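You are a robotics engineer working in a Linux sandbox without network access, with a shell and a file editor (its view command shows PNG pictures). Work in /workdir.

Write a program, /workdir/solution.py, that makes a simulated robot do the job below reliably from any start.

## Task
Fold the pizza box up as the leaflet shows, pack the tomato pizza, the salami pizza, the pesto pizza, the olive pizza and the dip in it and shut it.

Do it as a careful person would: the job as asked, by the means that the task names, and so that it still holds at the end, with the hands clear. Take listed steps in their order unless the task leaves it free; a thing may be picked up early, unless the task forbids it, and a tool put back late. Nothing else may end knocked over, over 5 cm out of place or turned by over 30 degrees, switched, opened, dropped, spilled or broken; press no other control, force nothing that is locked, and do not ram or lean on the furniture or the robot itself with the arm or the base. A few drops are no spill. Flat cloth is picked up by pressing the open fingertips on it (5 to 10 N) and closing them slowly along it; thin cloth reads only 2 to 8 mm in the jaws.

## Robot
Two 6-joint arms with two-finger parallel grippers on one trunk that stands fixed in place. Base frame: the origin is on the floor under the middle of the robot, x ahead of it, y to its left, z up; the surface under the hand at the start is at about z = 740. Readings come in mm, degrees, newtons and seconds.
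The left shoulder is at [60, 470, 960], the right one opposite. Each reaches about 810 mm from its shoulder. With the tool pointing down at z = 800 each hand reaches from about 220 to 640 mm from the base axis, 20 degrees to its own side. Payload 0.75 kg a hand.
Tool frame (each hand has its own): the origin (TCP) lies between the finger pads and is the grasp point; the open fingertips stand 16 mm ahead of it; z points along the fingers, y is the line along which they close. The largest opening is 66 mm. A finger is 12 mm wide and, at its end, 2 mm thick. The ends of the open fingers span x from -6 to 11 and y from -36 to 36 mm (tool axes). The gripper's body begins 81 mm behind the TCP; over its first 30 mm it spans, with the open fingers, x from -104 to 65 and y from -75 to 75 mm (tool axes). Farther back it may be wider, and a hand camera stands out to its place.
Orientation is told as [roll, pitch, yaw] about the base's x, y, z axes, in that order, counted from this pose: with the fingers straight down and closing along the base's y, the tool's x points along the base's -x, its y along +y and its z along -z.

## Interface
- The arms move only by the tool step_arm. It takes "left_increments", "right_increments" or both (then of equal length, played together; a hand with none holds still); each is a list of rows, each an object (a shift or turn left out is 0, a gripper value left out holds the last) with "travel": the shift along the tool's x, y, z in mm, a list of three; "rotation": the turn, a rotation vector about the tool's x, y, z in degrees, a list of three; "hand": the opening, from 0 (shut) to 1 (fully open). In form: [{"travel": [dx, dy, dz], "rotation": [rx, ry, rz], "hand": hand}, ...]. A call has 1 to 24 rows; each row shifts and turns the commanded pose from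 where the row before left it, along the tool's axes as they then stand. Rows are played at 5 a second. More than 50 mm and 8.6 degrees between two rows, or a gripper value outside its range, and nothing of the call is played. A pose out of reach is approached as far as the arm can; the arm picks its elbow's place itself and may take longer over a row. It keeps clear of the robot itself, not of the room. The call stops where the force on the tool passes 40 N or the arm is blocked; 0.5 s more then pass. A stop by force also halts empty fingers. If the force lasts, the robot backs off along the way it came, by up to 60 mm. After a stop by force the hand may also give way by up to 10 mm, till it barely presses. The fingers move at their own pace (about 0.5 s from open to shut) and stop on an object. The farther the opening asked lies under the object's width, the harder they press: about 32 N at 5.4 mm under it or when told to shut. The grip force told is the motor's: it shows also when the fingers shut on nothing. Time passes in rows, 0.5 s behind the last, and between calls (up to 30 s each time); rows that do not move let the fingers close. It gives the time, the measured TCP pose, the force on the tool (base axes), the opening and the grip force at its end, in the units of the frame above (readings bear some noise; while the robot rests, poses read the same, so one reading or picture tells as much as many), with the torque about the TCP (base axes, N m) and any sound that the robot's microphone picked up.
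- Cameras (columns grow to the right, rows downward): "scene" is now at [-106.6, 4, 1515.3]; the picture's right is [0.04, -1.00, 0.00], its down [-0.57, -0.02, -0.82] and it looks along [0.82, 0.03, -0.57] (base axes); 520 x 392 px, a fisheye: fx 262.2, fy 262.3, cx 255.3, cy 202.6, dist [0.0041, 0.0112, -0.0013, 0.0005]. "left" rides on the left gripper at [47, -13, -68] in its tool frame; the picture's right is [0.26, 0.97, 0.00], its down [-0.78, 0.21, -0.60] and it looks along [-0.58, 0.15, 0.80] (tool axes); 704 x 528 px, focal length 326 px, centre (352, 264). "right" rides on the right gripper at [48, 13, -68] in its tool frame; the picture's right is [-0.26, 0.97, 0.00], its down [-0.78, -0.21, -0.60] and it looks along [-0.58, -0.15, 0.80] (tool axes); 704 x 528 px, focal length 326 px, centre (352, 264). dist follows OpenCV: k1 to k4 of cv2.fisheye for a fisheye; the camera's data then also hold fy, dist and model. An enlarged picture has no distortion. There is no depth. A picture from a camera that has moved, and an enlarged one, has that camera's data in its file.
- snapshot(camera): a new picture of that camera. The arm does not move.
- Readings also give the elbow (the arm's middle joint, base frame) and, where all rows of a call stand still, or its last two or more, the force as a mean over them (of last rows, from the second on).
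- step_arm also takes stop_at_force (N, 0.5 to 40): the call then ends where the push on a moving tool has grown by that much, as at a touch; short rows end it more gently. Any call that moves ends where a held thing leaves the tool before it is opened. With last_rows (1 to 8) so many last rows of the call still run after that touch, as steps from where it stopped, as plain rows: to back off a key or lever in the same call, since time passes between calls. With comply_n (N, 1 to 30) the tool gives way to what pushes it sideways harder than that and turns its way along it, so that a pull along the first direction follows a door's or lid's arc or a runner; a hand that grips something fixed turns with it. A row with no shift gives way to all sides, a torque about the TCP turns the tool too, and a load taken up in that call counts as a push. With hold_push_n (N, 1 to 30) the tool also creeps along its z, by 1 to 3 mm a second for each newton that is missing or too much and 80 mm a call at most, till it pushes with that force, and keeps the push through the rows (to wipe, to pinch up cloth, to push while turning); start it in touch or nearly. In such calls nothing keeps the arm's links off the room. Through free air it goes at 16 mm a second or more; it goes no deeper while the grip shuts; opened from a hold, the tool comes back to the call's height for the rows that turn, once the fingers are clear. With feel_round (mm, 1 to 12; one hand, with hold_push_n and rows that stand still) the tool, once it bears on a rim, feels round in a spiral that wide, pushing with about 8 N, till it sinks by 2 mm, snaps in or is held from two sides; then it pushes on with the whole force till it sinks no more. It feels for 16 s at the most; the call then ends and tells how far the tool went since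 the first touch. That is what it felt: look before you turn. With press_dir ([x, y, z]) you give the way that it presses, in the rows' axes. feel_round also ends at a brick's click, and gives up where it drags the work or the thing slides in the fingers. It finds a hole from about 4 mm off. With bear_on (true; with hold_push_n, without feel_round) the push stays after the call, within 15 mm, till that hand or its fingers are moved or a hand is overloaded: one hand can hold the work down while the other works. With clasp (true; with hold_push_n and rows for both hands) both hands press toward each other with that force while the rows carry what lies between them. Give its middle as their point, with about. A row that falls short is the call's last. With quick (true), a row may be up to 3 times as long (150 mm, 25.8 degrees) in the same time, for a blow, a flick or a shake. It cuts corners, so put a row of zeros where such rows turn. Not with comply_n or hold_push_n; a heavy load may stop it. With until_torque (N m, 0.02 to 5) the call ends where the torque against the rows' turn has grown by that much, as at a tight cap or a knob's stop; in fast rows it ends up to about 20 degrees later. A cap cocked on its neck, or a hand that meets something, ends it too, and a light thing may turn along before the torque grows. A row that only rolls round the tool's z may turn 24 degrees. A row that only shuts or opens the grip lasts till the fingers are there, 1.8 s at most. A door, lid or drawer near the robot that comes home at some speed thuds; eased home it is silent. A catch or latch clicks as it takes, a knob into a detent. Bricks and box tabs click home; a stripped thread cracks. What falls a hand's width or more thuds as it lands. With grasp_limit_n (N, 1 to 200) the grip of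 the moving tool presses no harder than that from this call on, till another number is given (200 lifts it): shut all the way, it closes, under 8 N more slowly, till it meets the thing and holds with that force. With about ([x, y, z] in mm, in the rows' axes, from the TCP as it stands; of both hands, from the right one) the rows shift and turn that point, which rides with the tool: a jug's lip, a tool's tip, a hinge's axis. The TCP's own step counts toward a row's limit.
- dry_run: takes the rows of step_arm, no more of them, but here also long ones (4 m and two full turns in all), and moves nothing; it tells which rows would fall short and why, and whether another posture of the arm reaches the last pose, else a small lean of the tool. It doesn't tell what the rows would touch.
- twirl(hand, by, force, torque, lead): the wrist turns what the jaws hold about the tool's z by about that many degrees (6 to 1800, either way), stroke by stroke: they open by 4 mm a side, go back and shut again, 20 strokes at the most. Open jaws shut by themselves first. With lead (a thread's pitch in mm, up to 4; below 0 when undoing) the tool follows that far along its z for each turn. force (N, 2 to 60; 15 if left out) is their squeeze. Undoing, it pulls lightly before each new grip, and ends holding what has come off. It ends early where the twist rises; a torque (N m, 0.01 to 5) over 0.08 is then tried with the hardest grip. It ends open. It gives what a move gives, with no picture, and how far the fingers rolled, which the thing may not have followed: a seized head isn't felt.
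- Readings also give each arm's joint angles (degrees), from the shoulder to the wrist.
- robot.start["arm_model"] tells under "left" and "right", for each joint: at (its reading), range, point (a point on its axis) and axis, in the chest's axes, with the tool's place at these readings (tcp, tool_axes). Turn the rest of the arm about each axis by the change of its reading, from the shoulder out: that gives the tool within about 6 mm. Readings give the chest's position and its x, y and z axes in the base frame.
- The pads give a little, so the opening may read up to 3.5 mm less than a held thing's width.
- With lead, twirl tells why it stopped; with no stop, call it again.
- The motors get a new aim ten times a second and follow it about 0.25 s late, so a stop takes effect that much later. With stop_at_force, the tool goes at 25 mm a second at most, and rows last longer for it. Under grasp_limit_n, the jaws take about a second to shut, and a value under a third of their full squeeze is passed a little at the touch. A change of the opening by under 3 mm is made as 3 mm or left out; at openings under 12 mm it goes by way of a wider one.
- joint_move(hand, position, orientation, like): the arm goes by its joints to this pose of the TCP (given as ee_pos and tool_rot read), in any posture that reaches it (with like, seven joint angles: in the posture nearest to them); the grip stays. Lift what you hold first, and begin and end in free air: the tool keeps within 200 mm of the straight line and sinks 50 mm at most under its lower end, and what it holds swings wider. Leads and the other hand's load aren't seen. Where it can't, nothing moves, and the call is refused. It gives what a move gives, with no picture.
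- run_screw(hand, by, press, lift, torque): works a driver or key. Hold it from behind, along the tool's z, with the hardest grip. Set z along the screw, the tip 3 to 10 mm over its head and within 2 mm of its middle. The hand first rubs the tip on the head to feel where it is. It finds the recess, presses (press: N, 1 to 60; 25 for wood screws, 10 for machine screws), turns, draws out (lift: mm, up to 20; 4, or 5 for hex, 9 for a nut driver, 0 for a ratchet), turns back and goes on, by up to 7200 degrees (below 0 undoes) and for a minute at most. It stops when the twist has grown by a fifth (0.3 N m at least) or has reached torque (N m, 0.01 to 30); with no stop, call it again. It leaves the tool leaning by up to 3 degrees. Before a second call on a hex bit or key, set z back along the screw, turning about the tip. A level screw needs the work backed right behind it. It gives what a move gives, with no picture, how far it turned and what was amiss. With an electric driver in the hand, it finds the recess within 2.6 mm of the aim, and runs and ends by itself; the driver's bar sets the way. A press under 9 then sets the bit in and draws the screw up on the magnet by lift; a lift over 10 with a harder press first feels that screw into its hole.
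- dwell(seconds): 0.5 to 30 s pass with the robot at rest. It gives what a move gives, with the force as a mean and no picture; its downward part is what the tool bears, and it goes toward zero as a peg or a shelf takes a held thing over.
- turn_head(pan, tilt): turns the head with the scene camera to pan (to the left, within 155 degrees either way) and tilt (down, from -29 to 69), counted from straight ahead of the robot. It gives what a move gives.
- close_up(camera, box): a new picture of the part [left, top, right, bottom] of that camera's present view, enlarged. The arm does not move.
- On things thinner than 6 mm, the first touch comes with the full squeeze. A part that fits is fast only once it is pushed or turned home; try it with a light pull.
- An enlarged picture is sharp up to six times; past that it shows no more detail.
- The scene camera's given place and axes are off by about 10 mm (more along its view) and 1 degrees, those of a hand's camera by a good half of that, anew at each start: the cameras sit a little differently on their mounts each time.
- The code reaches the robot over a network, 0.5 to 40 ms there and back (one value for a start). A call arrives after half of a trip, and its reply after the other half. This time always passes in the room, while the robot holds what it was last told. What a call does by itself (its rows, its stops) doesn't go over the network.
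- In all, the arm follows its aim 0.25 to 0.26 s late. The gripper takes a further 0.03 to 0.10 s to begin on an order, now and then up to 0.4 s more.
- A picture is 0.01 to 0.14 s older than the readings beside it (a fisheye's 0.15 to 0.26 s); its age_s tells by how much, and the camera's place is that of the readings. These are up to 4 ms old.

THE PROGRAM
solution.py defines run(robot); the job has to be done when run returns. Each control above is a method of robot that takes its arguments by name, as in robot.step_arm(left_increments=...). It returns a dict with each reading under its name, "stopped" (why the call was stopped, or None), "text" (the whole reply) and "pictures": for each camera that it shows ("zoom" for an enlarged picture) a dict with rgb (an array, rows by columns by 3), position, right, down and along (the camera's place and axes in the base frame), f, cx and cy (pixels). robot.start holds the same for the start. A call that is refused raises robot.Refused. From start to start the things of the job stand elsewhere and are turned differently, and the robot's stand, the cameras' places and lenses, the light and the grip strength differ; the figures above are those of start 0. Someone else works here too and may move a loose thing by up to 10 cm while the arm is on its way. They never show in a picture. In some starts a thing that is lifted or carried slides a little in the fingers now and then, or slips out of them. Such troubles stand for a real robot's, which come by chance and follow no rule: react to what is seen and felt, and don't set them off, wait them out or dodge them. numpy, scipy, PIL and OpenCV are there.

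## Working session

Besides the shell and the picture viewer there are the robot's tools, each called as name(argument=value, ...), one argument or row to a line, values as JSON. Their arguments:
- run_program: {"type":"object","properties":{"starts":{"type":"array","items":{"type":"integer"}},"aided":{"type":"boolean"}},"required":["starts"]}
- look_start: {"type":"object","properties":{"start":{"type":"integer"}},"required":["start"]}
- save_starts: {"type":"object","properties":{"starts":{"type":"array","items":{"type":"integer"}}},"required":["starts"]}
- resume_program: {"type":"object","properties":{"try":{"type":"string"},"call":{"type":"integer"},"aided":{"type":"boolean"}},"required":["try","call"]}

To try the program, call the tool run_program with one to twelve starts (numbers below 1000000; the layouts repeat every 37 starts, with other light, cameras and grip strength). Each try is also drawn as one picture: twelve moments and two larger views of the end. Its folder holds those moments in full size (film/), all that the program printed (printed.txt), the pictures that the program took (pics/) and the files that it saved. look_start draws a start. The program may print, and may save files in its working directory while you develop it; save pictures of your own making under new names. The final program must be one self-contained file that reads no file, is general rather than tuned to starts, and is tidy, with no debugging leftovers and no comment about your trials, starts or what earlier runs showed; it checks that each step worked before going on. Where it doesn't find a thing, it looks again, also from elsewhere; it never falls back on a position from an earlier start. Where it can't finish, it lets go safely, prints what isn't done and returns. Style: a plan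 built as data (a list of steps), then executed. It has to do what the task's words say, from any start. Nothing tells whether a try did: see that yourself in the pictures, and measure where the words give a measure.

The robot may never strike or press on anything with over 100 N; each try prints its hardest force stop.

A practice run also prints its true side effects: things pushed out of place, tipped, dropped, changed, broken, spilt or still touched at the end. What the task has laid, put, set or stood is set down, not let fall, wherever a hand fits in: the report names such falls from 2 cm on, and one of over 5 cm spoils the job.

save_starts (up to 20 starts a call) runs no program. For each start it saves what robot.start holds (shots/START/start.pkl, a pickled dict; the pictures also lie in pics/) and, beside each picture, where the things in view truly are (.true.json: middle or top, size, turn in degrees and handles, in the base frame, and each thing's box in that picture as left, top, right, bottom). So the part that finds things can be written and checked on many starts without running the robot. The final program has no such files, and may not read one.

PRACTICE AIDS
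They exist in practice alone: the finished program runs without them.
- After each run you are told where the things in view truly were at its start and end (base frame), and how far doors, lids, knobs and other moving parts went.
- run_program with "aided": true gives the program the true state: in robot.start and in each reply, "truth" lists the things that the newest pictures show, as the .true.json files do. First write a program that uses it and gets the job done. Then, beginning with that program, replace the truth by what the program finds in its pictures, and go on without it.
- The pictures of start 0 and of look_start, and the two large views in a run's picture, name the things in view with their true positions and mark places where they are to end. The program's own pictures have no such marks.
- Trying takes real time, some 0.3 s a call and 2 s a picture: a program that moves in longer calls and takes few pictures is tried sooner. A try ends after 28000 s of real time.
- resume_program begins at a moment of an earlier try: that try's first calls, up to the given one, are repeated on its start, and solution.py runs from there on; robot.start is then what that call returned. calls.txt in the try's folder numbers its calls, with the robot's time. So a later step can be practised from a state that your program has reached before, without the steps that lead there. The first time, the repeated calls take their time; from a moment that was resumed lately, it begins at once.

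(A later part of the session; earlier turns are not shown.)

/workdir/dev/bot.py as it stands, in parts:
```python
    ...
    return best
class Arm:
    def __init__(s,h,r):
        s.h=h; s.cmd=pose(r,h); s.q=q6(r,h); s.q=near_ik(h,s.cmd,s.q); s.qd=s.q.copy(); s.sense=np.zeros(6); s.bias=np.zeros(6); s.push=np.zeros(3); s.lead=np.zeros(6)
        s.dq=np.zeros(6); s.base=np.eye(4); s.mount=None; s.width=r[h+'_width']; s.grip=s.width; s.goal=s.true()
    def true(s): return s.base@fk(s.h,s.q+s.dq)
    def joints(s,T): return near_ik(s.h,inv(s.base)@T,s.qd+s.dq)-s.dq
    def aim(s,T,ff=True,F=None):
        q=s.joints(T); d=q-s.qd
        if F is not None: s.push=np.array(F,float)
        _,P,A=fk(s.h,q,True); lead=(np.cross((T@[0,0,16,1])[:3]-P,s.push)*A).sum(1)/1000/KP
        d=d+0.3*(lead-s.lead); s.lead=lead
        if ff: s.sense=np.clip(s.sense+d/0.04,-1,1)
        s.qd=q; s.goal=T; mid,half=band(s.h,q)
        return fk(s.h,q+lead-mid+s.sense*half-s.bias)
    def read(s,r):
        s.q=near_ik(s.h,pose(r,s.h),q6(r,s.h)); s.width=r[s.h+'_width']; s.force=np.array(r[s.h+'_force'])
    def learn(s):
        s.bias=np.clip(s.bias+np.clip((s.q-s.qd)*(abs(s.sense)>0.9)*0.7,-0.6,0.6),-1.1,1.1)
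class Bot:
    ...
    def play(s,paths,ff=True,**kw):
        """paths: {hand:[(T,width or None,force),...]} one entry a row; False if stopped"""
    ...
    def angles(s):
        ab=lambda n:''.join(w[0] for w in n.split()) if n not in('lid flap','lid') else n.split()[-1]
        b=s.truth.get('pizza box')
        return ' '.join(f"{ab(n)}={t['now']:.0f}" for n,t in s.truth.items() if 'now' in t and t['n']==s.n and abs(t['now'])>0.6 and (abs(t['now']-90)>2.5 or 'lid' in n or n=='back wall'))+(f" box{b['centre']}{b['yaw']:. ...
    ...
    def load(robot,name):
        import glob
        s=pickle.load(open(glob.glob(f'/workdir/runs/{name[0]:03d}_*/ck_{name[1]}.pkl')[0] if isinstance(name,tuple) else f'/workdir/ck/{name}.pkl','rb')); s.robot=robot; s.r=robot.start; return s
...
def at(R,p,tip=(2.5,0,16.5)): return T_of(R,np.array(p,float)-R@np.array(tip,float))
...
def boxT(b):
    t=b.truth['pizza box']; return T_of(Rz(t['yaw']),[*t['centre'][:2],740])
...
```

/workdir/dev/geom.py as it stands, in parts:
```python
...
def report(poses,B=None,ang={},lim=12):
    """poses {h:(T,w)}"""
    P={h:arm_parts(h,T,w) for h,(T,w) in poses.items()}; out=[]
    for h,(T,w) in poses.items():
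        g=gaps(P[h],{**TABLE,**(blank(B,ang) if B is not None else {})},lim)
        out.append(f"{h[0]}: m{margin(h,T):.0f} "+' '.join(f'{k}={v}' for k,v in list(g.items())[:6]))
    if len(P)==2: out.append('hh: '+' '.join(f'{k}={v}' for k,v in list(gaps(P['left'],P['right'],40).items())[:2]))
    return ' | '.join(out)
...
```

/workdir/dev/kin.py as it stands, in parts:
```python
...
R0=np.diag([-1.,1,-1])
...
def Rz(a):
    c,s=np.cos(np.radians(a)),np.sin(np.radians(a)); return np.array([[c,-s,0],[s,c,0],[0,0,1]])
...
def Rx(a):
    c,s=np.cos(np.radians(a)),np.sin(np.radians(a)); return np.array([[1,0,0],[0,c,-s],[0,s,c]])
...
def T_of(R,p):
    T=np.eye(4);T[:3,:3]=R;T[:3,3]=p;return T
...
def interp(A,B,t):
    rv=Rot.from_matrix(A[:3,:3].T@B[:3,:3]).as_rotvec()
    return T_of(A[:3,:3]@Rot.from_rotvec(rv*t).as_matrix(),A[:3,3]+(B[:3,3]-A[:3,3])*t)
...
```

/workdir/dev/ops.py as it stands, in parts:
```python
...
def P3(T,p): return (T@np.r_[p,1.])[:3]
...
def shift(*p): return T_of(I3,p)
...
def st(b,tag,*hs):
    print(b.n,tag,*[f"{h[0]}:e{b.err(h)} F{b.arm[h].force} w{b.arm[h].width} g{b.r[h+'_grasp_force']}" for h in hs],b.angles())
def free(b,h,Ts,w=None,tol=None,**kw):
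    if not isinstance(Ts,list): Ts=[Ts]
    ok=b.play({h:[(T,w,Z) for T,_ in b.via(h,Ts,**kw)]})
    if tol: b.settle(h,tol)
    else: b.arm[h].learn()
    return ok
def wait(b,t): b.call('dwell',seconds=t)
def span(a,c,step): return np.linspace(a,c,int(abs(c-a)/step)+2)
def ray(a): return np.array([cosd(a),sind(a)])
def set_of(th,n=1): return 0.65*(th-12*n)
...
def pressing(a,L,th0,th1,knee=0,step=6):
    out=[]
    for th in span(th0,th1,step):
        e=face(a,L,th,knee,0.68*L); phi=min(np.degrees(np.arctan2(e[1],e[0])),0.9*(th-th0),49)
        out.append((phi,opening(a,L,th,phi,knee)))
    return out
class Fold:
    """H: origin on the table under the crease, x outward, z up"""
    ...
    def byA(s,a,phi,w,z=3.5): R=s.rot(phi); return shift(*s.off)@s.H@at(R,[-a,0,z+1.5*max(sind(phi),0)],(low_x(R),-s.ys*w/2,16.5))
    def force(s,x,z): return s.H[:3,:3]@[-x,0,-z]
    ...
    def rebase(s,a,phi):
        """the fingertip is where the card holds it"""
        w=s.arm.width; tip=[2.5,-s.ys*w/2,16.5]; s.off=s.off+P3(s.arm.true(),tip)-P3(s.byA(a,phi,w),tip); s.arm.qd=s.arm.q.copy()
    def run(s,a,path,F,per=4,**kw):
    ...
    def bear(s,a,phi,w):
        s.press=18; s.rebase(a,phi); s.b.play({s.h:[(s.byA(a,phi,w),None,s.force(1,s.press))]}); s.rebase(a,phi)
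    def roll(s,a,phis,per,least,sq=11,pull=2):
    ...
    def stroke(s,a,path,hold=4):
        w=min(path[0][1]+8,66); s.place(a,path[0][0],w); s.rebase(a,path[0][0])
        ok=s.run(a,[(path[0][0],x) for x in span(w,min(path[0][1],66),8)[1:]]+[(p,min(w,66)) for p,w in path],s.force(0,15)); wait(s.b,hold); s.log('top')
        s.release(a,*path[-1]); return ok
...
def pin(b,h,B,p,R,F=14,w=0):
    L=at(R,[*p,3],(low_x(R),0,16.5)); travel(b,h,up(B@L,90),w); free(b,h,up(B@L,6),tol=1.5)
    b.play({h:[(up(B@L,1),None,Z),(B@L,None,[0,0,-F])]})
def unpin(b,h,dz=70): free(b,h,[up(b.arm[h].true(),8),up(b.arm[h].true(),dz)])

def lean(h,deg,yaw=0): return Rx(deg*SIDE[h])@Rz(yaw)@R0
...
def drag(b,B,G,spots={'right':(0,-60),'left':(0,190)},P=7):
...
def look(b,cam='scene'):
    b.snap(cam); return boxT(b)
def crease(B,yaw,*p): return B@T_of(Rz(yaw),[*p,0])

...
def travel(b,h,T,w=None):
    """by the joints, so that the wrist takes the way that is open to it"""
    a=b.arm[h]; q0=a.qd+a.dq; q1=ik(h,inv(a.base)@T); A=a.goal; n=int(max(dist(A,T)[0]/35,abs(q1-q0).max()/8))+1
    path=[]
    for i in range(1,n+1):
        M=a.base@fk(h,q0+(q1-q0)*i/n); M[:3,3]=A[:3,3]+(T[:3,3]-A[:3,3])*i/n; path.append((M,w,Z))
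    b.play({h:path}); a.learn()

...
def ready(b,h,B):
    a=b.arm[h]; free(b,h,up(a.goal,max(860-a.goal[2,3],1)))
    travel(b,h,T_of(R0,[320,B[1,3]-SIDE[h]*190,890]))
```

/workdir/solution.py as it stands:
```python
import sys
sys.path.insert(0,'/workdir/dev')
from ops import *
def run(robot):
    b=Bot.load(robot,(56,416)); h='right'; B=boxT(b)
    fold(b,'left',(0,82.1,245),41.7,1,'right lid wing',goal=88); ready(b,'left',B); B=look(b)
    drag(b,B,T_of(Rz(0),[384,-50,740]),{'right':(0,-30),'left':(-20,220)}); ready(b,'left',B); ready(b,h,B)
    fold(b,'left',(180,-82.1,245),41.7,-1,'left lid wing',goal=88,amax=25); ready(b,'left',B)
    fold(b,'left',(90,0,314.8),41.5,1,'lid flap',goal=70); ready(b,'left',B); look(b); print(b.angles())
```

resume_program(
  try="runs/056_start0",
  call=416,
  aided=true,
)

```text
start 0: the program crashed; ended at 703 s after 34 calls; force stops 1, the hardest at 40 N; side effects: none; picture: runs/058_start0/film.png
truly, at the start (base frame, mm): pizza box middle [361.0, -110.0, 741.0], turned -4.0 degrees; tomato pizza middle [613.0, 162.0, 759.0], turned -91.0 degrees; pizza box inside top [361.0, -108.0, 743.0], turned -4.0 degrees; salami pizza middle [606.0, 64.0, 759.0], turned -96.0 degrees; pesto pizza middle [599.0, -34.0, 759.0], turned -92.0 degrees; olive pizza middle [592.0, -131.0, 759.0], turned -97.0 degrees; dip middle [586.0, -222.0, 763.0], turned -94.0 degrees; pizza box lid middle [378.0, 118.0, 741.0], turned to 0.0 degrees (shut 90.0, open 0.0); pizza box left lid wing middle [277.0, 129.0, 741.0], turned to 0.0 degrees (shut 90.0, open 0.0); pizza box front wall middle [352.0, -226.0, 741.0], turned to -0.0 degrees (shut 90.0, open 0.0); pizza box left side middle [250.0, -101.0, 741.0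], turned to 0.0 degrees (shut 90.0, open 0.0); pizza box back wall middle [370.0, 7.0, 741.0], turned to -0.0 degrees (shut 90.0, open 0.0); pizza box left front ear middle [241.0, -218.0, 741.0], turned to -0.0 degrees (shut 90.0, open 0.0); pizza box wall top middle [350.0, -254.0, 741.0], turned to -0.0 degrees (shut 90.0, open 0.0); pizza box left back ear middle [259.0, 15.0, 741.0], turned to 0.0 degrees (shut 90.0, open 0.0); pizza box lid flap middle [387.0, 225.0, 741.0], turned to 0.0 degrees (shut 90.0, open 0.0)
truly, at the end (base frame, mm): pizza box middle [334.0, -42.0, 741.0], turned 2.0 degrees; tomato pizza middle [613.0, 162.0, 759.0], turned -91.0 degrees; pizza box inside top [334.0, -40.0, 743.0], turned 2.0 degrees; salami pizza middle [606.0, 64.0, 759.0], turned -96.0 degrees; pesto pizza middle [599.0, -34.0, 759.0], turned -92.0 degrees; olive pizza middle [592.0, -131.0, 759.0], turned -97.0 degrees; dip middle [586.0, -222.0, 763.0], turned -94.0 degrees; pizza box right lid wing middle [424.0, 194.0, 750.0], turned to 27.1 degrees (shut 90.0, open 0.0); pizza box lid middle [324.0, 186.0, 741.0], turned to 0.0 degrees (shut 90.0, open 0.0); pizza box lid flap middle [320.0, 293.0, 742.0], turned to 0.1 degrees (shut 90.0, open 0.0); pizza box wall top middle [337.0, -130.0, 792.0], turned to 90.1 degrees (shut 90.0, open 0.0); pizza box front wall middle [338.0, -134.0, 767.0], turned to 89.4 degrees (shut 90.0, open 0.0); pizza box inner wall middle [337.0, -126.0, 767.0], turned to 89.1 degrees (shut 90.0, open 0.0); pizza box left front ear middle [281.0, -132.0, 766.0], turned to 89.6 degrees (shut 90.0, open 0.0); pizza box back wall middle [329.0, 75.0, 741.0], turned to -0.0 degrees (shut 90.0, open 0.0); pizza box right back ear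 middle [389.0, 49.0, 767.0], turned to 90.0 degrees (shut 90.0, open 0.0)
truly, parts that move: pizza box lid turns from 90 (shut) to 0 (open) degrees: 0 at the start, 0 to 0 on the way, 0 at the end; pizza box left lid wing turns from 90 (shut) to 0 (open) degrees: 0 at the start, 0 to 0.1 on the way, 0.1 at the end; pizza box front wall turns from 90 (shut) to 0 (open) degrees: -0 at the start, -0 to 89.4 on the way, 89.4 at the end; pizza box left side turns from 90 (shut) to 0 (open) degrees: 0 at the start, 0 to 0 on the way, 0 at the end; pizza box back wall turns from 90 (shut) to 0 (open) degrees: -0 at the start, -0 to -0 on the way, -0 at the end; pizza box left front ear turns from 90 (shut) to 0 (open) degrees: -0 at the start, -0 to 89.6 on the way, 89.6 at the end; pizza box wall top turns from 90 (shut) to 0 (open) degrees: -0 at the start, -0 to 90.1 on the way, 90.1 at the end; pizza box left back ear turns from 90 (shut) to 0 (open) degrees: 0 at the start, 0 to 88.7 on the way, 88.7 at the end
417 ANGLE right lid wing 0.1  box[366.0, -46.0, 742.0]0 t0
424 bite A [-9.3  0.8  3.5] F [ 8.9 -1.5 20.7] w 51.4 g 1.4  box[366.0, -46.0, 742.0]0 t0
429 roll w50 g10 F9,16 2|w50 g9 F9,16 9|w49 g9 F8,15 16|w40 g0 F6,17 2 [-10.7   4.8   0. ]
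430 run 3,2 [-13.5   3.8   0.3]
432 ANGLE right lid wing 2.1 rlw=2 box[355.0, -44.0, 742.0]1 t0
439 bite A [-8.1  0.4  3.6] F [ 4.3  1.3 20.4] w 50.4 g 0.1 rlw=2 box[355.0, -44.0, 741.0]1 t0
448 roll w49 g10 F10,15 4|w49 g9 F10,14 12|w48 g10 F8,14 19|w48 g9 F9,16 25|w47 g9 F8,15 32|w45 g9 F8,15 37|w44 g9 F9,22 44|w44 g9 F10,23 47 [-18.    5.3   0.2]
STOPPED 450 stopped in row 1 (left hand): the force on the tool passed its limit at 40 N (the readings
Traceback (most recent call last):
  File "solution.py", line 6, in run
    fold(b,'left',(0,82.1,245),41.7,1,'right lid wing',goal=88); ready(b,'left',B); B=look(b)
    ~~~~^^^^^^^^^^^^^^^^^^^^^^^^^^^^^^^^^^^^^^^^^^^^^^^^^^^^^^^
  File "/workdir/dev/ops.py", line 96, in fold
    if th<8: f.pry()
             ~~~~~^^
  File "/workdir/dev/ops.py", line 61, in pry
    return s.roll(a,[-t1,-1,2,*range(5,top,3)],2,L-6)
           ~~~~~~^^^^^^^^^^^^^^^^^^^^^^^^^^^^^^^^^^^^
  File "/workdir/dev/ops.py", line 74, in roll
    s.release(a,ps[-1],arm.width)
    ~~~~~~~~~^^^^^^^^^^^^^^^^^^^^
  File "/workdir/dev/ops.py", line 81, in release
    s.run(a,[(phi,x) for x in span(w,66,8)[1:]]+[(p,66) for p in span(phi,20,7)[1:]],s.force(0,4),per=24,grasp_limit_n=200)
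    ~~~~~^^^^^^^^^^^^^^^^^^^^^^^^^^^^^^^^^^^^^^^^^^^^^^^^^^^^^^^^^^^^^^^^^^^^^^^^^^^^^^^^^^^^^^^^^^^^^^^^^^^^^^^^^^^^^^^^^^
  File "/workdir/dev/ops.py", line 54, in run
    s.b.play({s.h:[(s.byA(a,p,w),v,F) for p,w,v in rows[i:i+per]]},**kw); s.rebase(a,rows[i:i+per][-1][0]); f=s.arm.force@s.H[:3,:3]; rec.append(f"{f[0]:.0f},{f[2]:.0f}")
    ~~~~~~~~^^^^^^^^^^^^^^^^^^^^^^^^^^^^^^^^^^^^^^^^^^^^^^^^^^^^^^^^^^^^
  File "/workdir/dev/bot.py", line 78, in play
    if s.__dict__.get('strict',True): raise RuntimeError('stopped')
                                      ^^^^^^^^^^^^^^^^^^^^^^^^^^^^^
RuntimeError: stopped
```

```bash
cd /workdir && cat runs/058_start0/printed.txt | cut -c1-250 | head -32
```

```text
417 ANGLE right lid wing 0.1  box[366.0, -46.0, 742.0]0 t0
424 bite A [-9.3  0.8  3.5] F [ 8.9 -1.5 20.7] w 51.4 g 1.4  box[366.0, -46.0, 742.0]0 t0
429 roll w50 g10 F9,16 2|w50 g9 F9,16 9|w49 g9 F8,15 16|w40 g0 F6,17 2 [-10.7   4.8   0. ]
430 run 3,2 [-13.5   3.8   0.3]
432 ANGLE right lid wing 2.1 rlw=2 box[355.0, -44.0, 742.0]1 t0
439 bite A [-8.1  0.4  3.6] F [ 4.3  1.3 20.4] w 50.4 g 0.1 rlw=2 box[355.0, -44.0, 741.0]1 t0
448 roll w49 g10 F10,15 4|w49 g9 F10,14 12|w48 g10 F8,14 19|w48 g9 F9,16 25|w47 g9 F8,15 32|w45 g9 F8,15 37|w44 g9 F9,22 44|w44 g9 F10,23 47 [-18.    5.3   0.2]
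STOPPED 450 stopped in row 1 (left hand): the force on the tool passed its limit at 40 N (the readings
Traceback (most recent call last):
  File "solution.py", line 6, in run
    fold(b,'left',(0,82.1,245),41.7,1,'right lid wing',goal=88); ready(b,'left',B); B=look(b)
    ~~~~^^^^^^^^^^^^^^^^^^^^^^^^^^^^^^^^^^^^^^^^^^^^^^^^^^^^^^^
  File "/workdir/dev/ops.py", line 96, in fold
    if th<8: f.pry()
             ~~~~~^^
  File "/workdir/dev/ops.py", line 61, in pry
    return s.roll(a,[-t1,-1,2,*range(5,top,3)],2,L-6)
           ~~~~~~^^^^^^^^^^^^^^^^^^^^^^^^^^^^^^^^^^^^
  File "/workdir/dev/ops.py", line 74, in roll
    s.release(a,ps[-1],arm.width)
    ~~~~~~~~~^^^^^^^^^^^^^^^^^^^^
  File "/workdir/dev/ops.py", line 81, in release
    s.run(a,[(phi,x) for x in span(w,66,8)[1:]]+[(p,66) for p in span(phi,20,7)[1:]],s.force(0,4),per=24,grasp_limit_n=200)
    ~~~~~^^^^^^^^^^^^^^^^^^^^^^^^^^^^^^^^^^^^^^^^^^^^^^^^^^^^^^^^^^^^^^^^^^^^^^^^^^^^^^^^^^^^^^^^^^^^^^^^^^^^^^^^^^^^^^^^^^
  File "/workdir/dev/ops.py", line 54, in run
    s.b.play({s.h:[(s.byA(a,p,w),v,F) for p,w,v in rows[i:i+per]]},**kw); s.rebase(a,rows[i:i+per][-1][0]); f=s.arm.force@s.H[:3,:3]; rec.append(f"{f[0]:.0f},{f[2]:.0f}")
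    ~~~~~~~~^^^^^^^^^^^^^^^^^^^^^^^^^^^^^^^^^^^^^^^^^^^^^^^^^^^^^^^^^^^^
  File "/workdir/dev/bot.py", line 78, in play
```

```bash
cd /workdir && python3 - <<'E'
s=open('dev/ops.py').read()
s=s.replace("s.off=s.off+P3(s.arm.true(),tip)-P3(s.byA(a,phi,w),tip); s.arm.qd=s.arm.q.copy()","d=(P3(s.arm.true(),tip)-P3(s.byA(a,phi,w),tip))*[0,0,1]; s.off=s.off+d; s.arm.qd=s.arm.joints(shift(*d)@s.arm.goal)")
s=s.replace("s.press=18; s.rebase","s.press=20; s.rebase")
s=s.replace("""        s.run(a,[(phi,x) for x in span(w,66,8)[1:]]+[(p,66) for p in span(phi,20,7)[1:]],s.force(0,4),per=24,grasp_limit_n=200)
""","""        s.b.play({s.h:[(s.byA(a,p,x),x,s.force(0,4)) for p,x in [(phi,x) for x in span(w,66,8)[1:]]+[(p,66) for p in span(phi,20,7)[1:]]]},grasp_limit_n=200)
""")
open('dev/ops.py','w').write(s)
s=open('dev/bot.py').read()
s=s.replace("raise RuntimeError('stopped')","raise Stop")
s=s.replace("class Arm:","class Stop(Exception): pass\nclass Arm:")
open('dev/bot.py','w').write(s)
E
cat >> solution.py <<'E'
_run=run
def run(robot):
    try: _run(robot)
    except Stop: pass
E
```

```text
(no output)
```

resume_program(
  try="runs/056_start0",
  call=416,
  aided=true,
)

```text
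start 0: the program ran to its end; ended at 973 s after 212 calls; force stops 0; side effects: none; picture: runs/059_start0/film.png
truly, at the start (base frame, mm): pizza box middle [361.0, -110.0, 741.0], turned -4.0 degrees; tomato pizza middle [613.0, 162.0, 759.0], turned -91.0 degrees; pizza box inside top [361.0, -108.0, 743.0], turned -4.0 degrees; salami pizza middle [606.0, 64.0, 759.0], turned -96.0 degrees; pesto pizza middle [599.0, -34.0, 759.0], turned -92.0 degrees; olive pizza middle [592.0, -131.0, 759.0], turned -97.0 degrees; dip middle [586.0, -222.0, 763.0], turned -94.0 degrees; pizza box lid middle [378.0, 118.0, 741.0], turned to 0.0 degrees (shut 90.0, open 0.0); pizza box left lid wing middle [277.0, 129.0, 741.0], turned to 0.0 degrees (shut 90.0, open 0.0); pizza box front wall middle [352.0, -226.0, 741.0], turned to -0.0 degrees (shut 90.0, open 0.0); pizza box left side middle [250.0, -101.0, 741.0], turned to 0.0 degrees (shut 90.0, open 0.0); pizza box back wall middle [370.0, 7.0, 741.0], turned to -0.0 degrees (shut 90.0, open 0.0); pizza box left front ear middle [241.0, -218.0, 741.0], turned to -0.0 degrees (shut 90.0, open 0.0); pizza box wall top middle [350.0, -254.0, 741.0], turned to -0.0 degrees (shut 90.0, open 0.0); pizza box left back ear middle [259.0, 15.0, 741.0], turned to 0.0 degrees (shut 90.0, open 0.0); pizza box lid flap middle [387.0, 225.0, 741.0], turned to 0.0 degrees (shut 90.0, open 0.0)
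truly, at the end (base frame, mm): pizza box middle [386.0, -64.0, 742.0], turned -2.0 degrees; tomato pizza middle [613.0, 162.0, 759.0], turned -91.0 degrees; pizza box inside top [386.0, -62.0, 743.0], turned -2.0 degrees; salami pizza middle [606.0, 64.0, 759.0], turned -96.0 degrees; pesto pizza middle [599.0, -34.0, 759.0], turned -92.0 degrees; olive pizza middle [592.0, -131.0, 759.0], turned -97.0 degrees; dip middle [586.0, -222.0, 763.0], turned -94.0 degrees; pizza box left lid wing middle [310.0, 170.0, 761.0], turned to 88.5 degrees (shut 90.0, open 0.0); pizza box wall top middle [383.0, -152.0, 792.0], turned to 90.0 degrees (shut 90.0, open 0.0); pizza box lid middle [392.0, 164.0, 741.0], turned to 0.0 degrees (shut 90.0, open 0.0); pizza box front wall middle [383.0, -156.0, 767.0], turned to 89.4 degrees (shut 90.0, open 0.0); pizza box inner wall middle [384.0, -148.0, 767.0], turned to 89.1 degrees (shut 90.0, open 0.0); pizza box back wall middle [389.0, 53.0, 742.0], turned to -0.0 degrees (shut 90.0, open 0.0); pizza box lid flap middle [395.0, 257.0, 761.0], turned to 71.5 degrees (shut 90.0, open 0.0); pizza box right lid wing middle [474.0, 166.0, 761.0], turned to 91.5 degrees (shut 90.0, open 0.0); pizza box left side middle [300.0, -61.0, 767.0], turned to 91.4 degrees (shut 90.0, open 0.0)
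truly, parts that move: pizza box lid turns from 90 (shut) to 0 (open) degrees: 0 at the start, 0 to 0.1 on the way, 0 at the end; pizza box left lid wing turns from 90 (shut) to 0 (open) degrees: 0 at the start, 0 to 154 on the way, 88.5 at the end; pizza box front wall turns from 90 (shut) to 0 (open) degrees: -0 at the start, -0 to 89.4 on the way, 89.4 at the end; pizza box left side turns from 90 (shut) to 0 (open) degrees: 0 at the start, 0 to 91.5 on the way, 91.4 at the end; pizza box back wall turns from 90 (shut) to 0 (open) degrees: -0 at the start, -0.1 to -0 on the way, -0 at the end; pizza box left front ear turns from 90 (shut) to 0 (open) degrees: -0 at the start, -0 to 89.6 on the way, 89.6 at the end; pizza box wall top turns from 90 (shut) to 0 (open) degrees: -0 at the start, -0 to 90.1 on the way, 90 at the end; pizza box left back ear turns from 90 (shut) to 0 (open) degrees: 0 at the start, 0 to 88.7 on the way, 88.6 at the end
1 7,11 3,20 6,24 4,28 [0.  0.  7.4]
466 top A [-7.2  1.3 11.7] F [ 2.   3.4 29.8] w 23.1 g 11.8 rlw=96 box[348.0, -49.0, 742.0]1 t0
469 ANGLE right lid wing 54.2 rlw=54 box[345.0, -51.0, 742.0]1 t0
480 run 6,11 6,10 1,21 5,23 6,23 [ 0.   0.  -0.2]
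481 top A [-9.3  0.9  4.5] F [ 6.3 -0.6 20. ] w 7.9 g 0.2 rlw=127 box[342.0, -51.0, 742.0]2 t0
484 ANGLE right lid wing 73.1 rlw=73 box[340.0, -53.0, 742.0]2 t0
491 run 6,12 7,10 3,19 4,21 5,18 [ 0.  0. -0.]
492 top A [-36.5   0.1   4.6] F [ 4.6  0.8 21.8] w 16.5 g 0.0 rlw=154 box[339.0, -52.0, 742.0]2 t0
495 ANGLE right lid wing 91.7 rlw=92 box[339.0, -55.0, 741.0]2 t0
510 ANGLE left lid wing 0.1 rlw=92 box[384.0, -51.0, 742.0]0 t0
517 bite A [-8.7 -0.3  3.5] F [ 0.6  1.4 16.3] w 51.9 g 0.2 rlw=92 box[384.0, -51.0, 742.0]0 t0
526 roll w50 g10 F2,23 3|w50 g9 F3,23 10|w50 g9 F3,23 17|w49 g9 F4,24 24|w48 g9 F3,25 31|w48 g9 F5,26 39|w46 g9 F6,26 45|w45 g9 F4,28 48 [ 0.   0.  -0.1]
530 ANGLE left lid wing 24.1 llw=24 rlw=92 box[385.0, -51.0, 742.0]0 t0
543 roll w44 g9 F1,22 33|w42 g9 F4,26 46|w41 g9 F6,26 60|w38 g8 F6,27 73|w36 g8 F6,28 80 [0.  0.  0.5]
547 ANGLE left lid wing 44.4 llw=44 rlw=92 box[389.0, -52.0, 742.0]1 t0
559 run 3,21 5,23 7,27 5,26 6,14 [ 0.   0.  -0.2]
560 top A [-5.8  1.2  4.5] F [ 6.8 -2.6 18.2] w 16.2 g 0.0 llw=114 rlw=92 box[387.0, -53.0, 742.0]0 t0
563 ANGLE left lid wing 64.8 llw=65 box[388.0, -51.0, 742.0]-1 t0
572 run 3,19 4,23 2,19 7,22 4,24 [ 0.   0.  -0.2]
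573 top A [-22.8  -1.    4.5] F [ 4.  -2.8 22.6] w 10.7 g 0.1 llw=153 rlw=92 box[385.0, -50.0, 742.0]-1 t0
576 ANGLE left lid wing 88.5 llw=88 rlw=92 box[388.0, -52.0, 742.0]-1 t0
579 ANGLE lid flap 0.1 llw=88 rlw=92 box[388.0, -52.0, 742.0]-1 t0
583 bite A [-9.3  1.   3.6] F [ 1.3 -1.  14.8] w 51.7 g 0.0 llw=88 rlw=92 box[388.0, -52.0, 742.0]-1 t0
592 roll w51 g9 F3,24 3|w50 g9 F4,24 10|w50 g9 F5,24 18|w49 g9 F5,25 25|w48 g9 F6,24 33|w48 g9 F6,25 40|w46 g9 F6,26 47|w45 g9 F7,26 50 [0.  0.  0.3]
596 ANGLE lid flap 25.2 llw=88 flap=25 rlw=92 box[389.0, -54.0, 742.0]-1 t0
607 roll w43 g9 F3,24 34|w41 g9 F4,24 48|w39 g9 F4,24 61|w37 g8 F6,25 73|w36 g9 F7,27 81 [0.  0.  0.3]
611 ANGLE lid flap 45.0 llw=88 flap=45 rlw=92 box[388.0, -57.0, 741.0]-1 t0
621 run 4,21 3,20 8,23 9,24 5,24 [ 0.   0.  -0.2]
622 top A [-24.1  -1.6   4.4] F [ 4.8  2.5 23.4] w 26.0 g 0.1 llw=88 flap=122 rlw=92 box[388.0, -58.0, 742.0]-1 t0
625 ANGLE lid flap 71.5 llw=88 flap=72 rlw=92 box[386.0, -64.0, 742.0]-2 t0
llw=88 flap=72 rlw=92 box[386.0, -64.0, 742.0]-2 t0
```

```bash
cd /workdir && cat runs/059_start0/printed.txt | cut -c1-250 | head -22
```

```text
417 ANGLE right lid wing 0.1  box[366.0, -46.0, 742.0]0 t0
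424 bite A [-9.3  0.4  3.6] F [ 7.1 -0.8 20.9] w 50.7 g 1.4  box[366.0, -46.0, 742.0]0 t0
433 roll w50 g10 F10,17 2|w50 g10 F10,17 9|w49 g9 F10,18 17|w49 g10 F10,18 24|w48 g10 F9,17 31|w48 g9 F9,20 38|w45 g9 F9,18 44|w44 g9 F8,26 46 [ 0.  0. -0.]
437 ANGLE right lid wing 23.1 rlw=23 box[360.0, -47.0, 741.0]0 t0
450 roll w43 g6 F10,17 32|w41 g9 F9,17 45|w37 g7 F8,12 55|w36 g9 F5,25 64|w35 g9 F2,28 72 [0.  0.  0.2]
454 ANGLE right lid wing 39.8 rlw=40 box[350.0, -49.0, 742.0]0 t0
465 run 8,11 7,11 3,20 6,24 4,28 [0.  0.  7.4]
466 top A [-7.2  1.3 11.7] F [ 2.   3.4 29.8] w 23.1 g 11.8 rlw=96 box[348.0, -49.0, 742.0]1 t0
469 ANGLE right lid wing 54.2 rlw=54 box[345.0, -51.0, 742.0]1 t0
480 run 6,11 6,10 1,21 5,23 6,23 [ 0.   0.  -0.2]
481 top A [-9.3  0.9  4.5] F [ 6.3 -0.6 20. ] w 7.9 g 0.2 rlw=127 box[342.0, -51.0, 742.0]2 t0
484 ANGLE right lid wing 73.1 rlw=73 box[340.0, -53.0, 742.0]2 t0
491 run 6,12 7,10 3,19 4,21 5,18 [ 0.  0. -0.]
492 top A [-36.5   0.1   4.6] F [ 4.6  0.8 21.8] w 16.5 g 0.0 rlw=154 box[339.0, -52.0, 742.0]2 t0
495 ANGLE right lid wing 91.7 rlw=92 box[339.0, -55.0, 741.0]2 t0
510 ANGLE left lid wing 0.1 rlw=92 box[384.0, -51.0, 742.0]0 t0
517 bite A [-8.7 -0.3  3.5] F [ 0.6  1.4 16.3] w 51.9 g 0.2 rlw=92 box[384.0, -51.0, 742.0]0 t0
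526 roll w50 g10 F2,23 3|w50 g9 F3,23 10|w50 g9 F3,23 17|w49 g9 F4,24 24|w48 g9 F3,25 31|w48 g9 F5,26 39|w46 g9 F6,26 45|w45 g9 F4,28 48 [ 0.   0.  -0.1]
530 ANGLE left lid wing 24.1 llw=24 rlw=92 box[385.0, -51.0, 742.0]0 t0
543 roll w44 g9 F1,22 33|w42 g9 F4,26 46|w41 g9 F6,26 60|w38 g8 F6,27 73|w36 g8 F6,28 80 [0.  0.  0.5]
547 ANGLE left lid wing 44.4 llw=44 rlw=92 box[389.0, -52.0, 742.0]1 t0
559 run 3,21 5,23 7,27 5,26 6,14 [ 0.   0.  -0.2]
```

```bash
cd /workdir && cat >> dev/ops.py <<'E'

def lidpt(beta,gam,s,d=-1.5): return np.array([91.5,1.5])+50*ray(beta)+s*ray(gam)+d*ray(gam+90)
def flappt(beta,gam,th,r,d=-1.5): return lidpt(beta,gam,173.3,0)+r*ray(gam+th)+d*ray(gam+th+90)
def plane(B,p,lam,y=0,z=16.5,u=0):
    """hand leaning lam toward the lid end, the point (2.5,y,z) of the tool at p=(v,z)"""
    return B@at(Rx(-lam)@R0,[u,*p],(2.5,y,z))
def lift_lid(b,B,th,top=62):
    h='left'; T=lambda s,z=0:plane(B,flappt(s,s,th,20,0),90-s-th,0,16.5+z)
    travel(b,h,T(0,45),24); free(b,h,T(0),tol=1.5); b.play({h:[(T(0),0)]},grasp_limit_n=20)
    b.play({h:[(T(s),None) for s in span(0,top,5)[1:]]}); st(b,'lifted',h); wait(b,4)
    b.play({h:[(T(s),None) for s in span(top,set_of(top),6)[1:]]+[(T(set_of(top)),24)]*3},grasp_limit_n=200)
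    free(b,h,T(set_of(top),45)); st(b,'lid',h)
def swing(b,B,s0,keys,w=54):
    h='left'
    def pose(gam,s,lam,d): return plane(B,lidpt(min(gam,90),gam,s,d),lam,-w/2)
    if s0 is not None: travel(b,h,pose(*keys[0])@shift(0,0,-50),w); free(b,h,pose(*keys[0]),tol=1.5)
    for k0,k1 in zip(keys,keys[1:]):
        k0,k1=np.array(k0,float),np.array(k1,float); n=int(max(abs(k1-k0)/[4,8,6,4]))+1
        b.play({h:[(pose(*(k0+(k1-k0)*(i+1)/n)),None,Z) for i in range(n)]}); st(b,f'swing{k1}',h)
E
cat > solution.py <<'E'
import sys
sys.path.insert(0,'/workdir/dev')
from ops import *
def go(robot):
    b=Bot.load(robot,(59,611)); h='right'; B=boxT(b); ready(b,'left',B)
    drag(b,B,T_of(Rz(0),[335,-20,740]),{'right':(0,-30),'left':(0,220)}); ready(b,'left',B); ready(b,h,B); B=look(b)
    pin(b,h,B,(0,-10),lean(h,22))
    lift_lid(b,B,45); unpin(b,h); ready(b,h,B); B=look(b); print(b.angles()); s0=b.truth['back wall']['now']
    T=lambda z:plane(B,(-89,53+z),-45)
    travel(b,h,T(50),0); free(b,h,T(5),tol=1); b.play({h:[(T(1),None,Z),(T(0),None,[0,0,-12])]}); st(b,'pin',h)
    swing(b,B,s0,[(s0,160,75,-12),(s0+5,160,75,-1.5),(60,130,68,-1.5),(88,100,58,-1.5),(112,45,51,-1.5),(128,45,51,-1),(140,45,51,-1),(155,45,38,-1)])
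    look(b)
    F=lambda gam,th,r,d=-1.5:plane(B,flappt(90,gam,th,r,d),-45)
    free(b,h,[T(6),plane(B,(-125,75),-45),plane(B,(-125,140),-45),F(155,45,22,-8)],tol=1.5)
    for k in ([(155,th,22) for th in span(45,75,6)],[(155,th,22) for th in span(81,104,6)],[(g,104,22) for g in span(155,170,3)[1:]]):
        b.play({h:[(F(*x),None,B[:3,:3]@[0,4,0]) for x in k]}); st(b,'flap',h)
    look(b)
    P=lambda z:plane(B,(-62,53+z),-20)
    free(b,h,[F(170,104,22,-15),plane(B,(-100,110),-35),P(45)]); st(b,'off',h)
    b.play({h:[(P(z),None,[0,0,-3]) for z in span(45,0,5)]+[(P(0),None,[0,0,-15])]}); st(b,'press',h); wait(b,5)
    free(b,'left',b.arm['left'].goal@shift(0,0,-80)); st(b,'leftoff',h)
    unpin(b,h); st(b,'free',h); wait(b,20); ready(b,h,B); look(b); print(b.angles())
def run(robot):
    try: go(robot)
    except Stop: pass
E
cat > t1.py <<'E'
import sys; sys.path.insert(0,'dev')
from ops import *
import geom
B=T_of(I3,[335,-20,740]); A=dict(fw=90,wt=90,iw=90,rs=90,ls=90,rfe=90,lfe=90,rbe=90,lbe=90,rlw=90,llw=90,flap=45)
for s in (0,62): print(geom.report({'left':(plane(B,flappt(s,s,45,20,0),45-s),3),'right':(B@at(lean('right',22),[0,-10,3]),0)},B,dict(A,bw=s)))
for gam,s,lam,d in [(32,160,75,-12),(37,160,75,-1.5),(60,130,68,-1.5),(88,100,58,-1.5),(112,45,51,-1.5),(140,45,51,-1),(155,45,38,-1)]:
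    print(gam,geom.report({'left':(plane(B,lidpt(min(gam,90),gam,s,d),lam,-27),54),'right':(plane(B,(-89,53),-45),0)},B,dict(A,bw=min(gam,90),lid=max(gam-90,0)),lim=8))
E
python3 t1.py
```

```text
l: m42 tip+/flap=-0.0 tip-/flap=0.0 | r: m30 tip-/base=-0.6 tip+/base=0.0 tip-/table=2.4 tip+/table=3.0 | hh: 
l: m33 tip+/flap=-0.0 tip-/flap=0.0 | r: m30 tip-/base=-0.6 tip+/base=0.0 tip-/table=2.4 tip+/table=3.0 | hh: 
32 l: m34 tip-/flap=6.2 tip-/lid=7.3 | r: m43 tip-/wt=-1.2 tip+/wt=-0.1 tip-/fw=0.3 tip+/fw=1.4 tip+/iw=2.4 tip-/iw=2.4 | hh: 
37 l: m39 tip-/lid=-1.6 tip-/flap=-1.1 | r: m43 tip-/wt=-1.2 tip+/wt=-0.1 tip-/fw=0.3 tip+/fw=1.4 tip+/iw=2.4 tip-/iw=2.4 | hh: 
60 l: m45 tip-/lid=-1.2 | r: m43 tip-/wt=-1.2 tip+/wt=-0.1 tip-/fw=0.3 tip+/fw=1.4 tip+/iw=2.4 tip-/iw=2.4 | hh: 
88 l: m50 tip-/lid=-0.8 | r: m43 tip-/wt=-1.2 tip+/wt=-0.1 tip-/fw=0.3 tip+/fw=1.4 tip+/iw=2.4 tip-/iw=2.4 | hh: 
112 l: m42 tip-/lid=-0.4 | r: m43 tip-/wt=-1.2 tip+/wt=-0.1 tip-/fw=0.3 tip+/fw=1.4 tip+/iw=2.4 tip-/iw=2.4 | hh: 
140 l: m39 tip+/bw=-1.3 tip-/lid=-0.5 | r: m43 tip-/wt=-1.2 tip+/wt=-0.1 tip-/fw=0.3 tip+/fw=1.4 tip+/iw=2.4 tip-/iw=2.4 | hh: 
155 l: m40 tip-/lid=-0.5 tip+/bw=0.5 | r: m43 tip-/wt=-1.2 tip+/wt=-0.1 tip-/fw=0.3 tip+/fw=1.4 tip+/iw=2.4 tip-/iw=2.4 | hh: 
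```

resume_program(
  try="runs/059_start0",
  call=611,
  aided=true,
)

```text
start 0: the program ran to its end; ended at 1000 s after 37 calls; force stops 1, the hardest at 40 N; side effects: supper box roll is still touched; picture: runs/060_start0/film.png
truly, at the start (base frame, mm): pizza box middle [361.0, -110.0, 741.0], turned -4.0 degrees; tomato pizza middle [613.0, 162.0, 759.0], turned -91.0 degrees; pizza box inside top [361.0, -108.0, 743.0], turned -4.0 degrees; salami pizza middle [606.0, 64.0, 759.0], turned -96.0 degrees; pesto pizza middle [599.0, -34.0, 759.0], turned -92.0 degrees; olive pizza middle [592.0, -131.0, 759.0], turned -97.0 degrees; dip middle [586.0, -222.0, 763.0], turned -94.0 degrees; pizza box lid middle [378.0, 118.0, 741.0], turned to 0.0 degrees (shut 90.0, open 0.0); pizza box left lid wing middle [277.0, 129.0, 741.0], turned to 0.0 degrees (shut 90.0, open 0.0); pizza box front wall middle [352.0, -226.0, 741.0], turned to -0.0 degrees (shut 90.0, open 0.0); pizza box left side middle [250.0, -101.0, 741.0], turned to 0.0 degrees (shut 90.0, open 0.0); pizza box back wall middle [370.0, 7.0, 741.0], turned to -0.0 degrees (shut 90.0, open 0.0); pizza box left front ear middle [241.0, -218.0, 741.0], turned to -0.0 degrees (shut 90.0, open 0.0); pizza box wall top middle [350.0, -254.0, 741.0], turned to -0.0 degrees (shut 90.0, open 0.0); pizza box left back ear middle [259.0, 15.0, 741.0], turned to 0.0 degrees (shut 90.0, open 0.0); pizza box lid flap middle [387.0, 225.0, 741.0], turned to 0.0 degrees (shut 90.0, open 0.0)
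truly, at the end (base frame, mm): pizza box middle [340.0, -24.0, 741.0], turned -1.0 degrees; tomato pizza middle [613.0, 162.0, 759.0], turned -91.0 degrees; pizza box inside top [340.0, -23.0, 743.0], turned -1.0 degrees; salami pizza middle [606.0, 64.0, 759.0], turned -96.0 degrees; pesto pizza middle [599.0, -34.0, 759.0], turned -92.0 degrees; olive pizza middle [592.0, -131.0, 759.0], turned -97.0 degrees; dip middle [586.0, -222.0, 763.0], turned -94.0 degrees; pizza box wall top middle [339.0, -112.0, 791.0], turned to 90.1 degrees (shut 90.0, open 0.0); pizza box front wall middle [339.0, -116.0, 767.0], turned to 90.0 degrees (shut 90.0, open 0.0); pizza box inner wall middle [339.0, -109.0, 767.0], turned to 89.1 degrees (shut 90.0, open 0.0); pizza box lid flap middle [344.0, 291.0, 822.0], turned to 45.1 degrees (shut 90.0, open 0.0); pizza box lid middle [343.0, 198.0, 780.0], turned to -2.0 degrees (shut 90.0, open 0.0); pizza box right lid wing middle [424.0, 195.0, 800.0], turned to 91.5 degrees (shut 90.0, open 0.0); pizza box right side middle [427.0, -25.0, 767.0], turned to 89.5 degrees (shut 90.0, open 0.0); pizza box left side middle [254.0, -23.0, 767.0], turned to 91.4 degrees (shut 90.0, open 0.0); pizza box left lid wing middle [260.0, 197.0, 800.0], turned to 88.4 degrees (shut 90.0, open 0.0)
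truly, parts that move: pizza box lid turns from 90 (shut) to 0 (open) degrees: 0 at the start, -3.1 to 11.1 on the way, -2 at the end; pizza box left lid wing turns from 90 (shut) to 0 (open) degrees: 0 at the start, 0 to 154 on the way, 88.4 at the end; pizza box front wall turns from 90 (shut) to 0 (open) degrees: -0 at the start, -0 to 90 on the way, 90 at the end; pizza box left side turns from 90 (shut) to 0 (open) degrees: 0 at the start, 0 to 91.5 on the way, 91.4 at the end; pizza box back wall turns from 90 (shut) to 0 (open) degrees: -0 at the start, -0.1 to 53.9 on the way, 18 at the end; pizza box left front ear turns from 90 (shut) to 0 (open) degrees: -0 at the start, -0 to -0 on the way, -0 at the end; pizza box wall top turns from 90 (shut) to 0 (open) degrees: -0 at the start, -0 to 90.1 on the way, 90.1 at the end; pizza box left back ear turns from 90 (shut) to 0 (open) degrees: 0 at the start, 0 to 88.7 on the way, 88.6 at the end
636 lifted l:e[-1.4  0.4 -0.8] F[-2.6  4.  -3.4] w2.1 g19.8 lid=11 llw=88 bw=53 flap=42 box[340.0, -22.0, 741.0]0 t0
639 lid l:e[1.9 2.6 1.8] F[-0.6 -1.1 -2.3] w23.8 g0.0 lid=-1 bw=18 flap=44 rlw=92 box[341.0, -22.0, 741.0]-1 t0
lid=-1 llw=88 flap=44 rlw=92 box[340.0, -24.0, 741.0]-1 t0
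646 pin r:e[0.1 0.3 0.6] F[-1.4 -0.1 18.6] w0.0 g24.3 lid=-1 llw=88 flap=44 rlw=92 box[340.0, -24.0, 741.0]-1 t0
STOPPED 648 stopped in row 3 (left hand): the force on the tool passed its limit at 40 N (the readings
```

```bash
cd /workdir && cat >> dev/ops.py <<'E'
def lift_lid(b,B,th,top=90,w=40):
    h='left'
    def T(be,k=1,d=-1.5): return plane(B,flappt(be,be+10*k,th+7*k,24,d),np.interp(be,[0,20,90],[50,50,12]),w/2)
    travel(b,h,T(0,0,-6)@shift(0,0,-45),w); free(b,h,T(0,0,-6),tol=1.5)
    for part in np.array_split(span(0,top,4),3):
        b.play({h:[(T(x,min(x/12,1)),None,Z) for x in part]}); st(b,'lift',h)
    wait(b,4)
    b.play({h:[(T(x,(x-30)/(top-30)),None,Z) for x in span(top,30,5)]}); st(b,'lid',h)
    free(b,h,T(30,0)@shift(0,15,-45)); st(b,'lid',h)
E
ls runs/060_start0/*.pkl; python3 - <<'E'
s=open('/workdir/solution.py').read()
i=s.index("    b=Bot.load"); j=s.index("    pin(b,h,B,(0,-10)")
s=s[:i]+"    b=Bot.load(robot,(60,626)); h='right'; B=boxT(b)\n"+s[j:]
open('/workdir/solution.py','w').write(s)
E
```

```text
runs/060_start0/ck_627.pkl
runs/060_start0/ck_643.pkl
```

```bash
cd /workdir && sed -i 's/(60,626)/(60,627)/' solution.py
```

```text
(no output)
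```

resume_program(
  try="runs/060_start0",
  call=627,
  aided=true,
)

```text
start 0: the program ran to its end; ended at 1021 s after 39 calls; force stops 1, the hardest at 45 N; side effects: supper box roll is still touched; supper box lid is still touched; picture: runs/061_start0/film.png
truly, at the start (base frame, mm): pizza box middle [361.0, -110.0, 741.0], turned -4.0 degrees; tomato pizza middle [613.0, 162.0, 759.0], turned -91.0 degrees; pizza box inside top [361.0, -108.0, 743.0], turned -4.0 degrees; salami pizza middle [606.0, 64.0, 759.0], turned -96.0 degrees; pesto pizza middle [599.0, -34.0, 759.0], turned -92.0 degrees; olive pizza middle [592.0, -131.0, 759.0], turned -97.0 degrees; dip middle [586.0, -222.0, 763.0], turned -94.0 degrees; pizza box lid middle [378.0, 118.0, 741.0], turned to 0.0 degrees (shut 90.0, open 0.0); pizza box left lid wing middle [277.0, 129.0, 741.0], turned to 0.0 degrees (shut 90.0, open 0.0); pizza box front wall middle [352.0, -226.0, 741.0], turned to -0.0 degrees (shut 90.0, open 0.0); pizza box left side middle [250.0, -101.0, 741.0], turned to 0.0 degrees (shut 90.0, open 0.0); pizza box back wall middle [370.0, 7.0, 741.0], turned to -0.0 degrees (shut 90.0, open 0.0); pizza box left front ear middle [241.0, -218.0, 741.0], turned to -0.0 degrees (shut 90.0, open 0.0); pizza box wall top middle [350.0, -254.0, 741.0], turned to -0.0 degrees (shut 90.0, open 0.0); pizza box left back ear middle [259.0, 15.0, 741.0], turned to 0.0 degrees (shut 90.0, open 0.0); pizza box lid flap middle [387.0, 225.0, 741.0], turned to 0.0 degrees (shut 90.0, open 0.0)
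truly, at the end (base frame, mm): pizza box middle [357.0, -57.0, 778.0], turned -3.0 degrees; tomato pizza middle [613.0, 162.0, 759.0], turned -91.0 degrees; pizza box inside top [357.0, -55.0, 779.0], turned -3.0 degrees; salami pizza middle [606.0, 64.0, 759.0], turned -96.0 degrees; olive pizza middle [592.0, -131.0, 759.0], turned -97.0 degrees; dip middle [586.0, -222.0, 763.0], turned -94.0 degrees; pizza box wall top middle [353.0, -117.0, 858.0], turned to 90.1 degrees (shut 90.0, open 0.0); pizza box front wall middle [353.0, -131.0, 837.0], turned to 90.5 degrees (shut 90.0, open 0.0); pizza box lid middle [361.0, 20.0, 871.0], turned to 39.4 degrees (shut 90.0, open 0.0); pizza box back wall middle [362.0, 37.0, 765.0], turned to 91.3 degrees (shut 90.0, open 0.0); pizza box right back ear middle [422.0, 21.0, 770.0], turned to 111.0 degrees (shut 90.0, open 0.0); pizza box left back ear middle [301.0, 28.0, 769.0], turned to 110.9 degrees (shut 90.0, open 0.0); pizza box right lid wing middle [441.0, -4.0, 868.0], turned to 91.5 degrees (shut 90.0, open 0.0); pizza box left lid wing middle [276.0, 5.0, 868.0], turned to 83.5 degrees (shut 90.0, open 0.0); pizza box right side middle [444.0, -52.0, 801.0], turned to 89.7 degrees (shut 90.0, open 0.0); pizza box left side middle [271.0, -42.0, 801.0], turned to 90.8 degrees (shut 90.0, open 0.0)
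truly, parts that move: pizza box lid turns from 90 (shut) to 0 (open) degrees: 0 at the start, -0.7 to 40.4 on the way, 39.4 at the end; pizza box left lid wing turns from 90 (shut) to 0 (open) degrees: 0 at the start, 0 to 88.5 on the way, 83.5 at the end; pizza box front wall turns from 90 (shut) to 0 (open) degrees: -0 at the start, -0 to 90.8 on the way, 90.5 at the end; pizza box left side turns from 90 (shut) to 0 (open) degrees: 0 at the start, 0 to 91.4 on the way, 90.8 at the end; pizza box back wall turns from 90 (shut) to 0 (open) degrees: -0 at the start, -0 to 91.3 on the way, 91.3 at the end; pizza box left front ear turns from 90 (shut) to 0 (open) degrees: -0 at the start, -0 to -0 on the way, -0 at the end; pizza box wall top turns from 90 (shut) to 0 (open) degrees: -0 at the start, -0 to 93.8 on the way, 90.1 at the end; pizza box left back ear turns from 90 (shut) to 0 (open) degrees: 0 at the start, 0 to 110.9 on the way, 110.9 at the end
635 lift l:e[ 0.4  2.3 -0.9] F[-1.   0.6 -2.5] w40.0 g0.4 lid=14 bw=24 flap=49 rlw=92 box[341.0, -22.0, 741.0]0 t0
636 lift l:e[1.3 2.7 0.1] F[-1.4  2.4  0.8] w40.0 g0.2 lid=14 bw=54 flap=51 rlw=92 box[341.0, -22.0, 741.0]0 t0
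637 lift l:e[2.2 2.4 1.9] F[-2.2  5.3 -1.3] w40.0 g0.0 lid=12 bw=87 flap=52 rlw=92 box[341.0, -22.0, 741.0]0 t0
639 lid l:e[-0.4  1.3  0.3] F[ 0.7 -0.1  2.2] w40.0 g0.0 bw=36 flap=45 rlw=92 box[341.0, -22.0, 741.0]0 t0
640 lid l:e[-0.4  1.  -1. ] F[ 0.5  0.1 -3.7] w40.0 g0.1 lid=-1 bw=35 flap=43 rlw=92 box[341.0, -22.0, 741.0]0 t0
lid=-1 llw=88 flap=43 rlw=92 box[340.0, -22.0, 741.0]0 t0
650 pin r:e[-0.6 -0.4  0.6] F[-0.5 -1.  24.6] w0.0 g24.2 lid=-1 llw=88 flap=43 rlw=92 box[341.0, -22.0, 742.0]0 t0
653 swing[ 40.3 160.   75.   -1.5] l:e[-0.3  0.4  0.1] F[ 3.1 -0.3 -3.2] w54.0 g0.1 lid=-1 llw=88 flap=43 rlw=92 box[341.0, -22.0, 742.0]0 t0
654 swing[ 60.  130.   68.   -1.5] l:e[ 0.3  0.9 -0.5] F[-0.4  0.4 -2.1] w54.0 g0.1 lid=2 llw=88 flap=43 rlw=92 box[341.0, -22.0, 742.0]0 t0
655 swing[ 88.  100.   58.   -1.5] l:e[ 0.6  1.4 -0.9] F[-2.6  3.2  2. ] w54.0 g0.0 lid=5 llw=88 bw=84 flap=43 rlw=92 box[341.0, -22.0, 742.0]0 t0
656 swing[112.   45.   51.   -1.5] l:e[ 5.1  2.7 -0.1] F[-2.1  5.8  1.6] w53.8 g0.1 lid=19 llw=88 bw=90 rlw=92 box[341.0, -22.0, 742.0]0 t0
657 swing[128.  45.  51.  -1.] l:e[5.  3.  0.3] F[-1.5  4.6  2.4] w54.0 g0.1 lid=36 llw=88 bw=90 rlw=92 box[341.0, -22.0, 742.0]0 t0
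658 swing[140.  45.  51.  -1.] l:e[7.9 4.1 4.3] F[-6.4 16.9 11.1] w53.8 g0.1 lid=40 llw=88 bw=91 wt=93 flap=43 rlw=92 iw=86 box[342.0, -25.0, 741.0]-1 t0
659 swing[155.  45.  38.  -1.] l:e[13.1  7.  14.4] F[-8.3 25.3 15.9] w52.6 g0.2 lid=40 llw=87 bw=91 wt=94 flap=43 rlw=92 iw=85 box[346.0, -27.0, 741.0]-2 t0
STOPPED 666 stopped in row 4 (right hand): the force on the tool passed its limit at 45 N (the reading
```

```bash
cd /workdir && python3 - <<'E'
s=open('/workdir/solution.py').read()
i=s.index("    b=Bot.load"); j=s.index("    pin(b,h,B,(0,-10)")
s=s[:i]+"""    b=Bot.load(robot,(59,611)); h='right'; B=boxT(b); ready(b,'left',B)
    for where,ys,key,top in (((180,-82.1,235),-1,'left lid wing',162),((0,82.1,235),1,'right lid wing',158)):
        f=Fold(b,'left',crease(look(b),*where),41.7,ys,key=key); f.stroke(25,pressing(25,41.7,86,top),6); ready(b,'left',B)
    B=look(b); print(b.angles())
    drag(b,B,T_of(Rz(0),[335,-20,740]),{'right':(0,-30),'left':(0,220)}); ready(b,'left',B); ready(b,h,B); B=look(b)
"""+s[j:]
s=s.replace("s0=b.truth['back wall']['now']","s0=35")
open('/workdir/solution.py','w').write(s)
E
```

```text
(no output)
```

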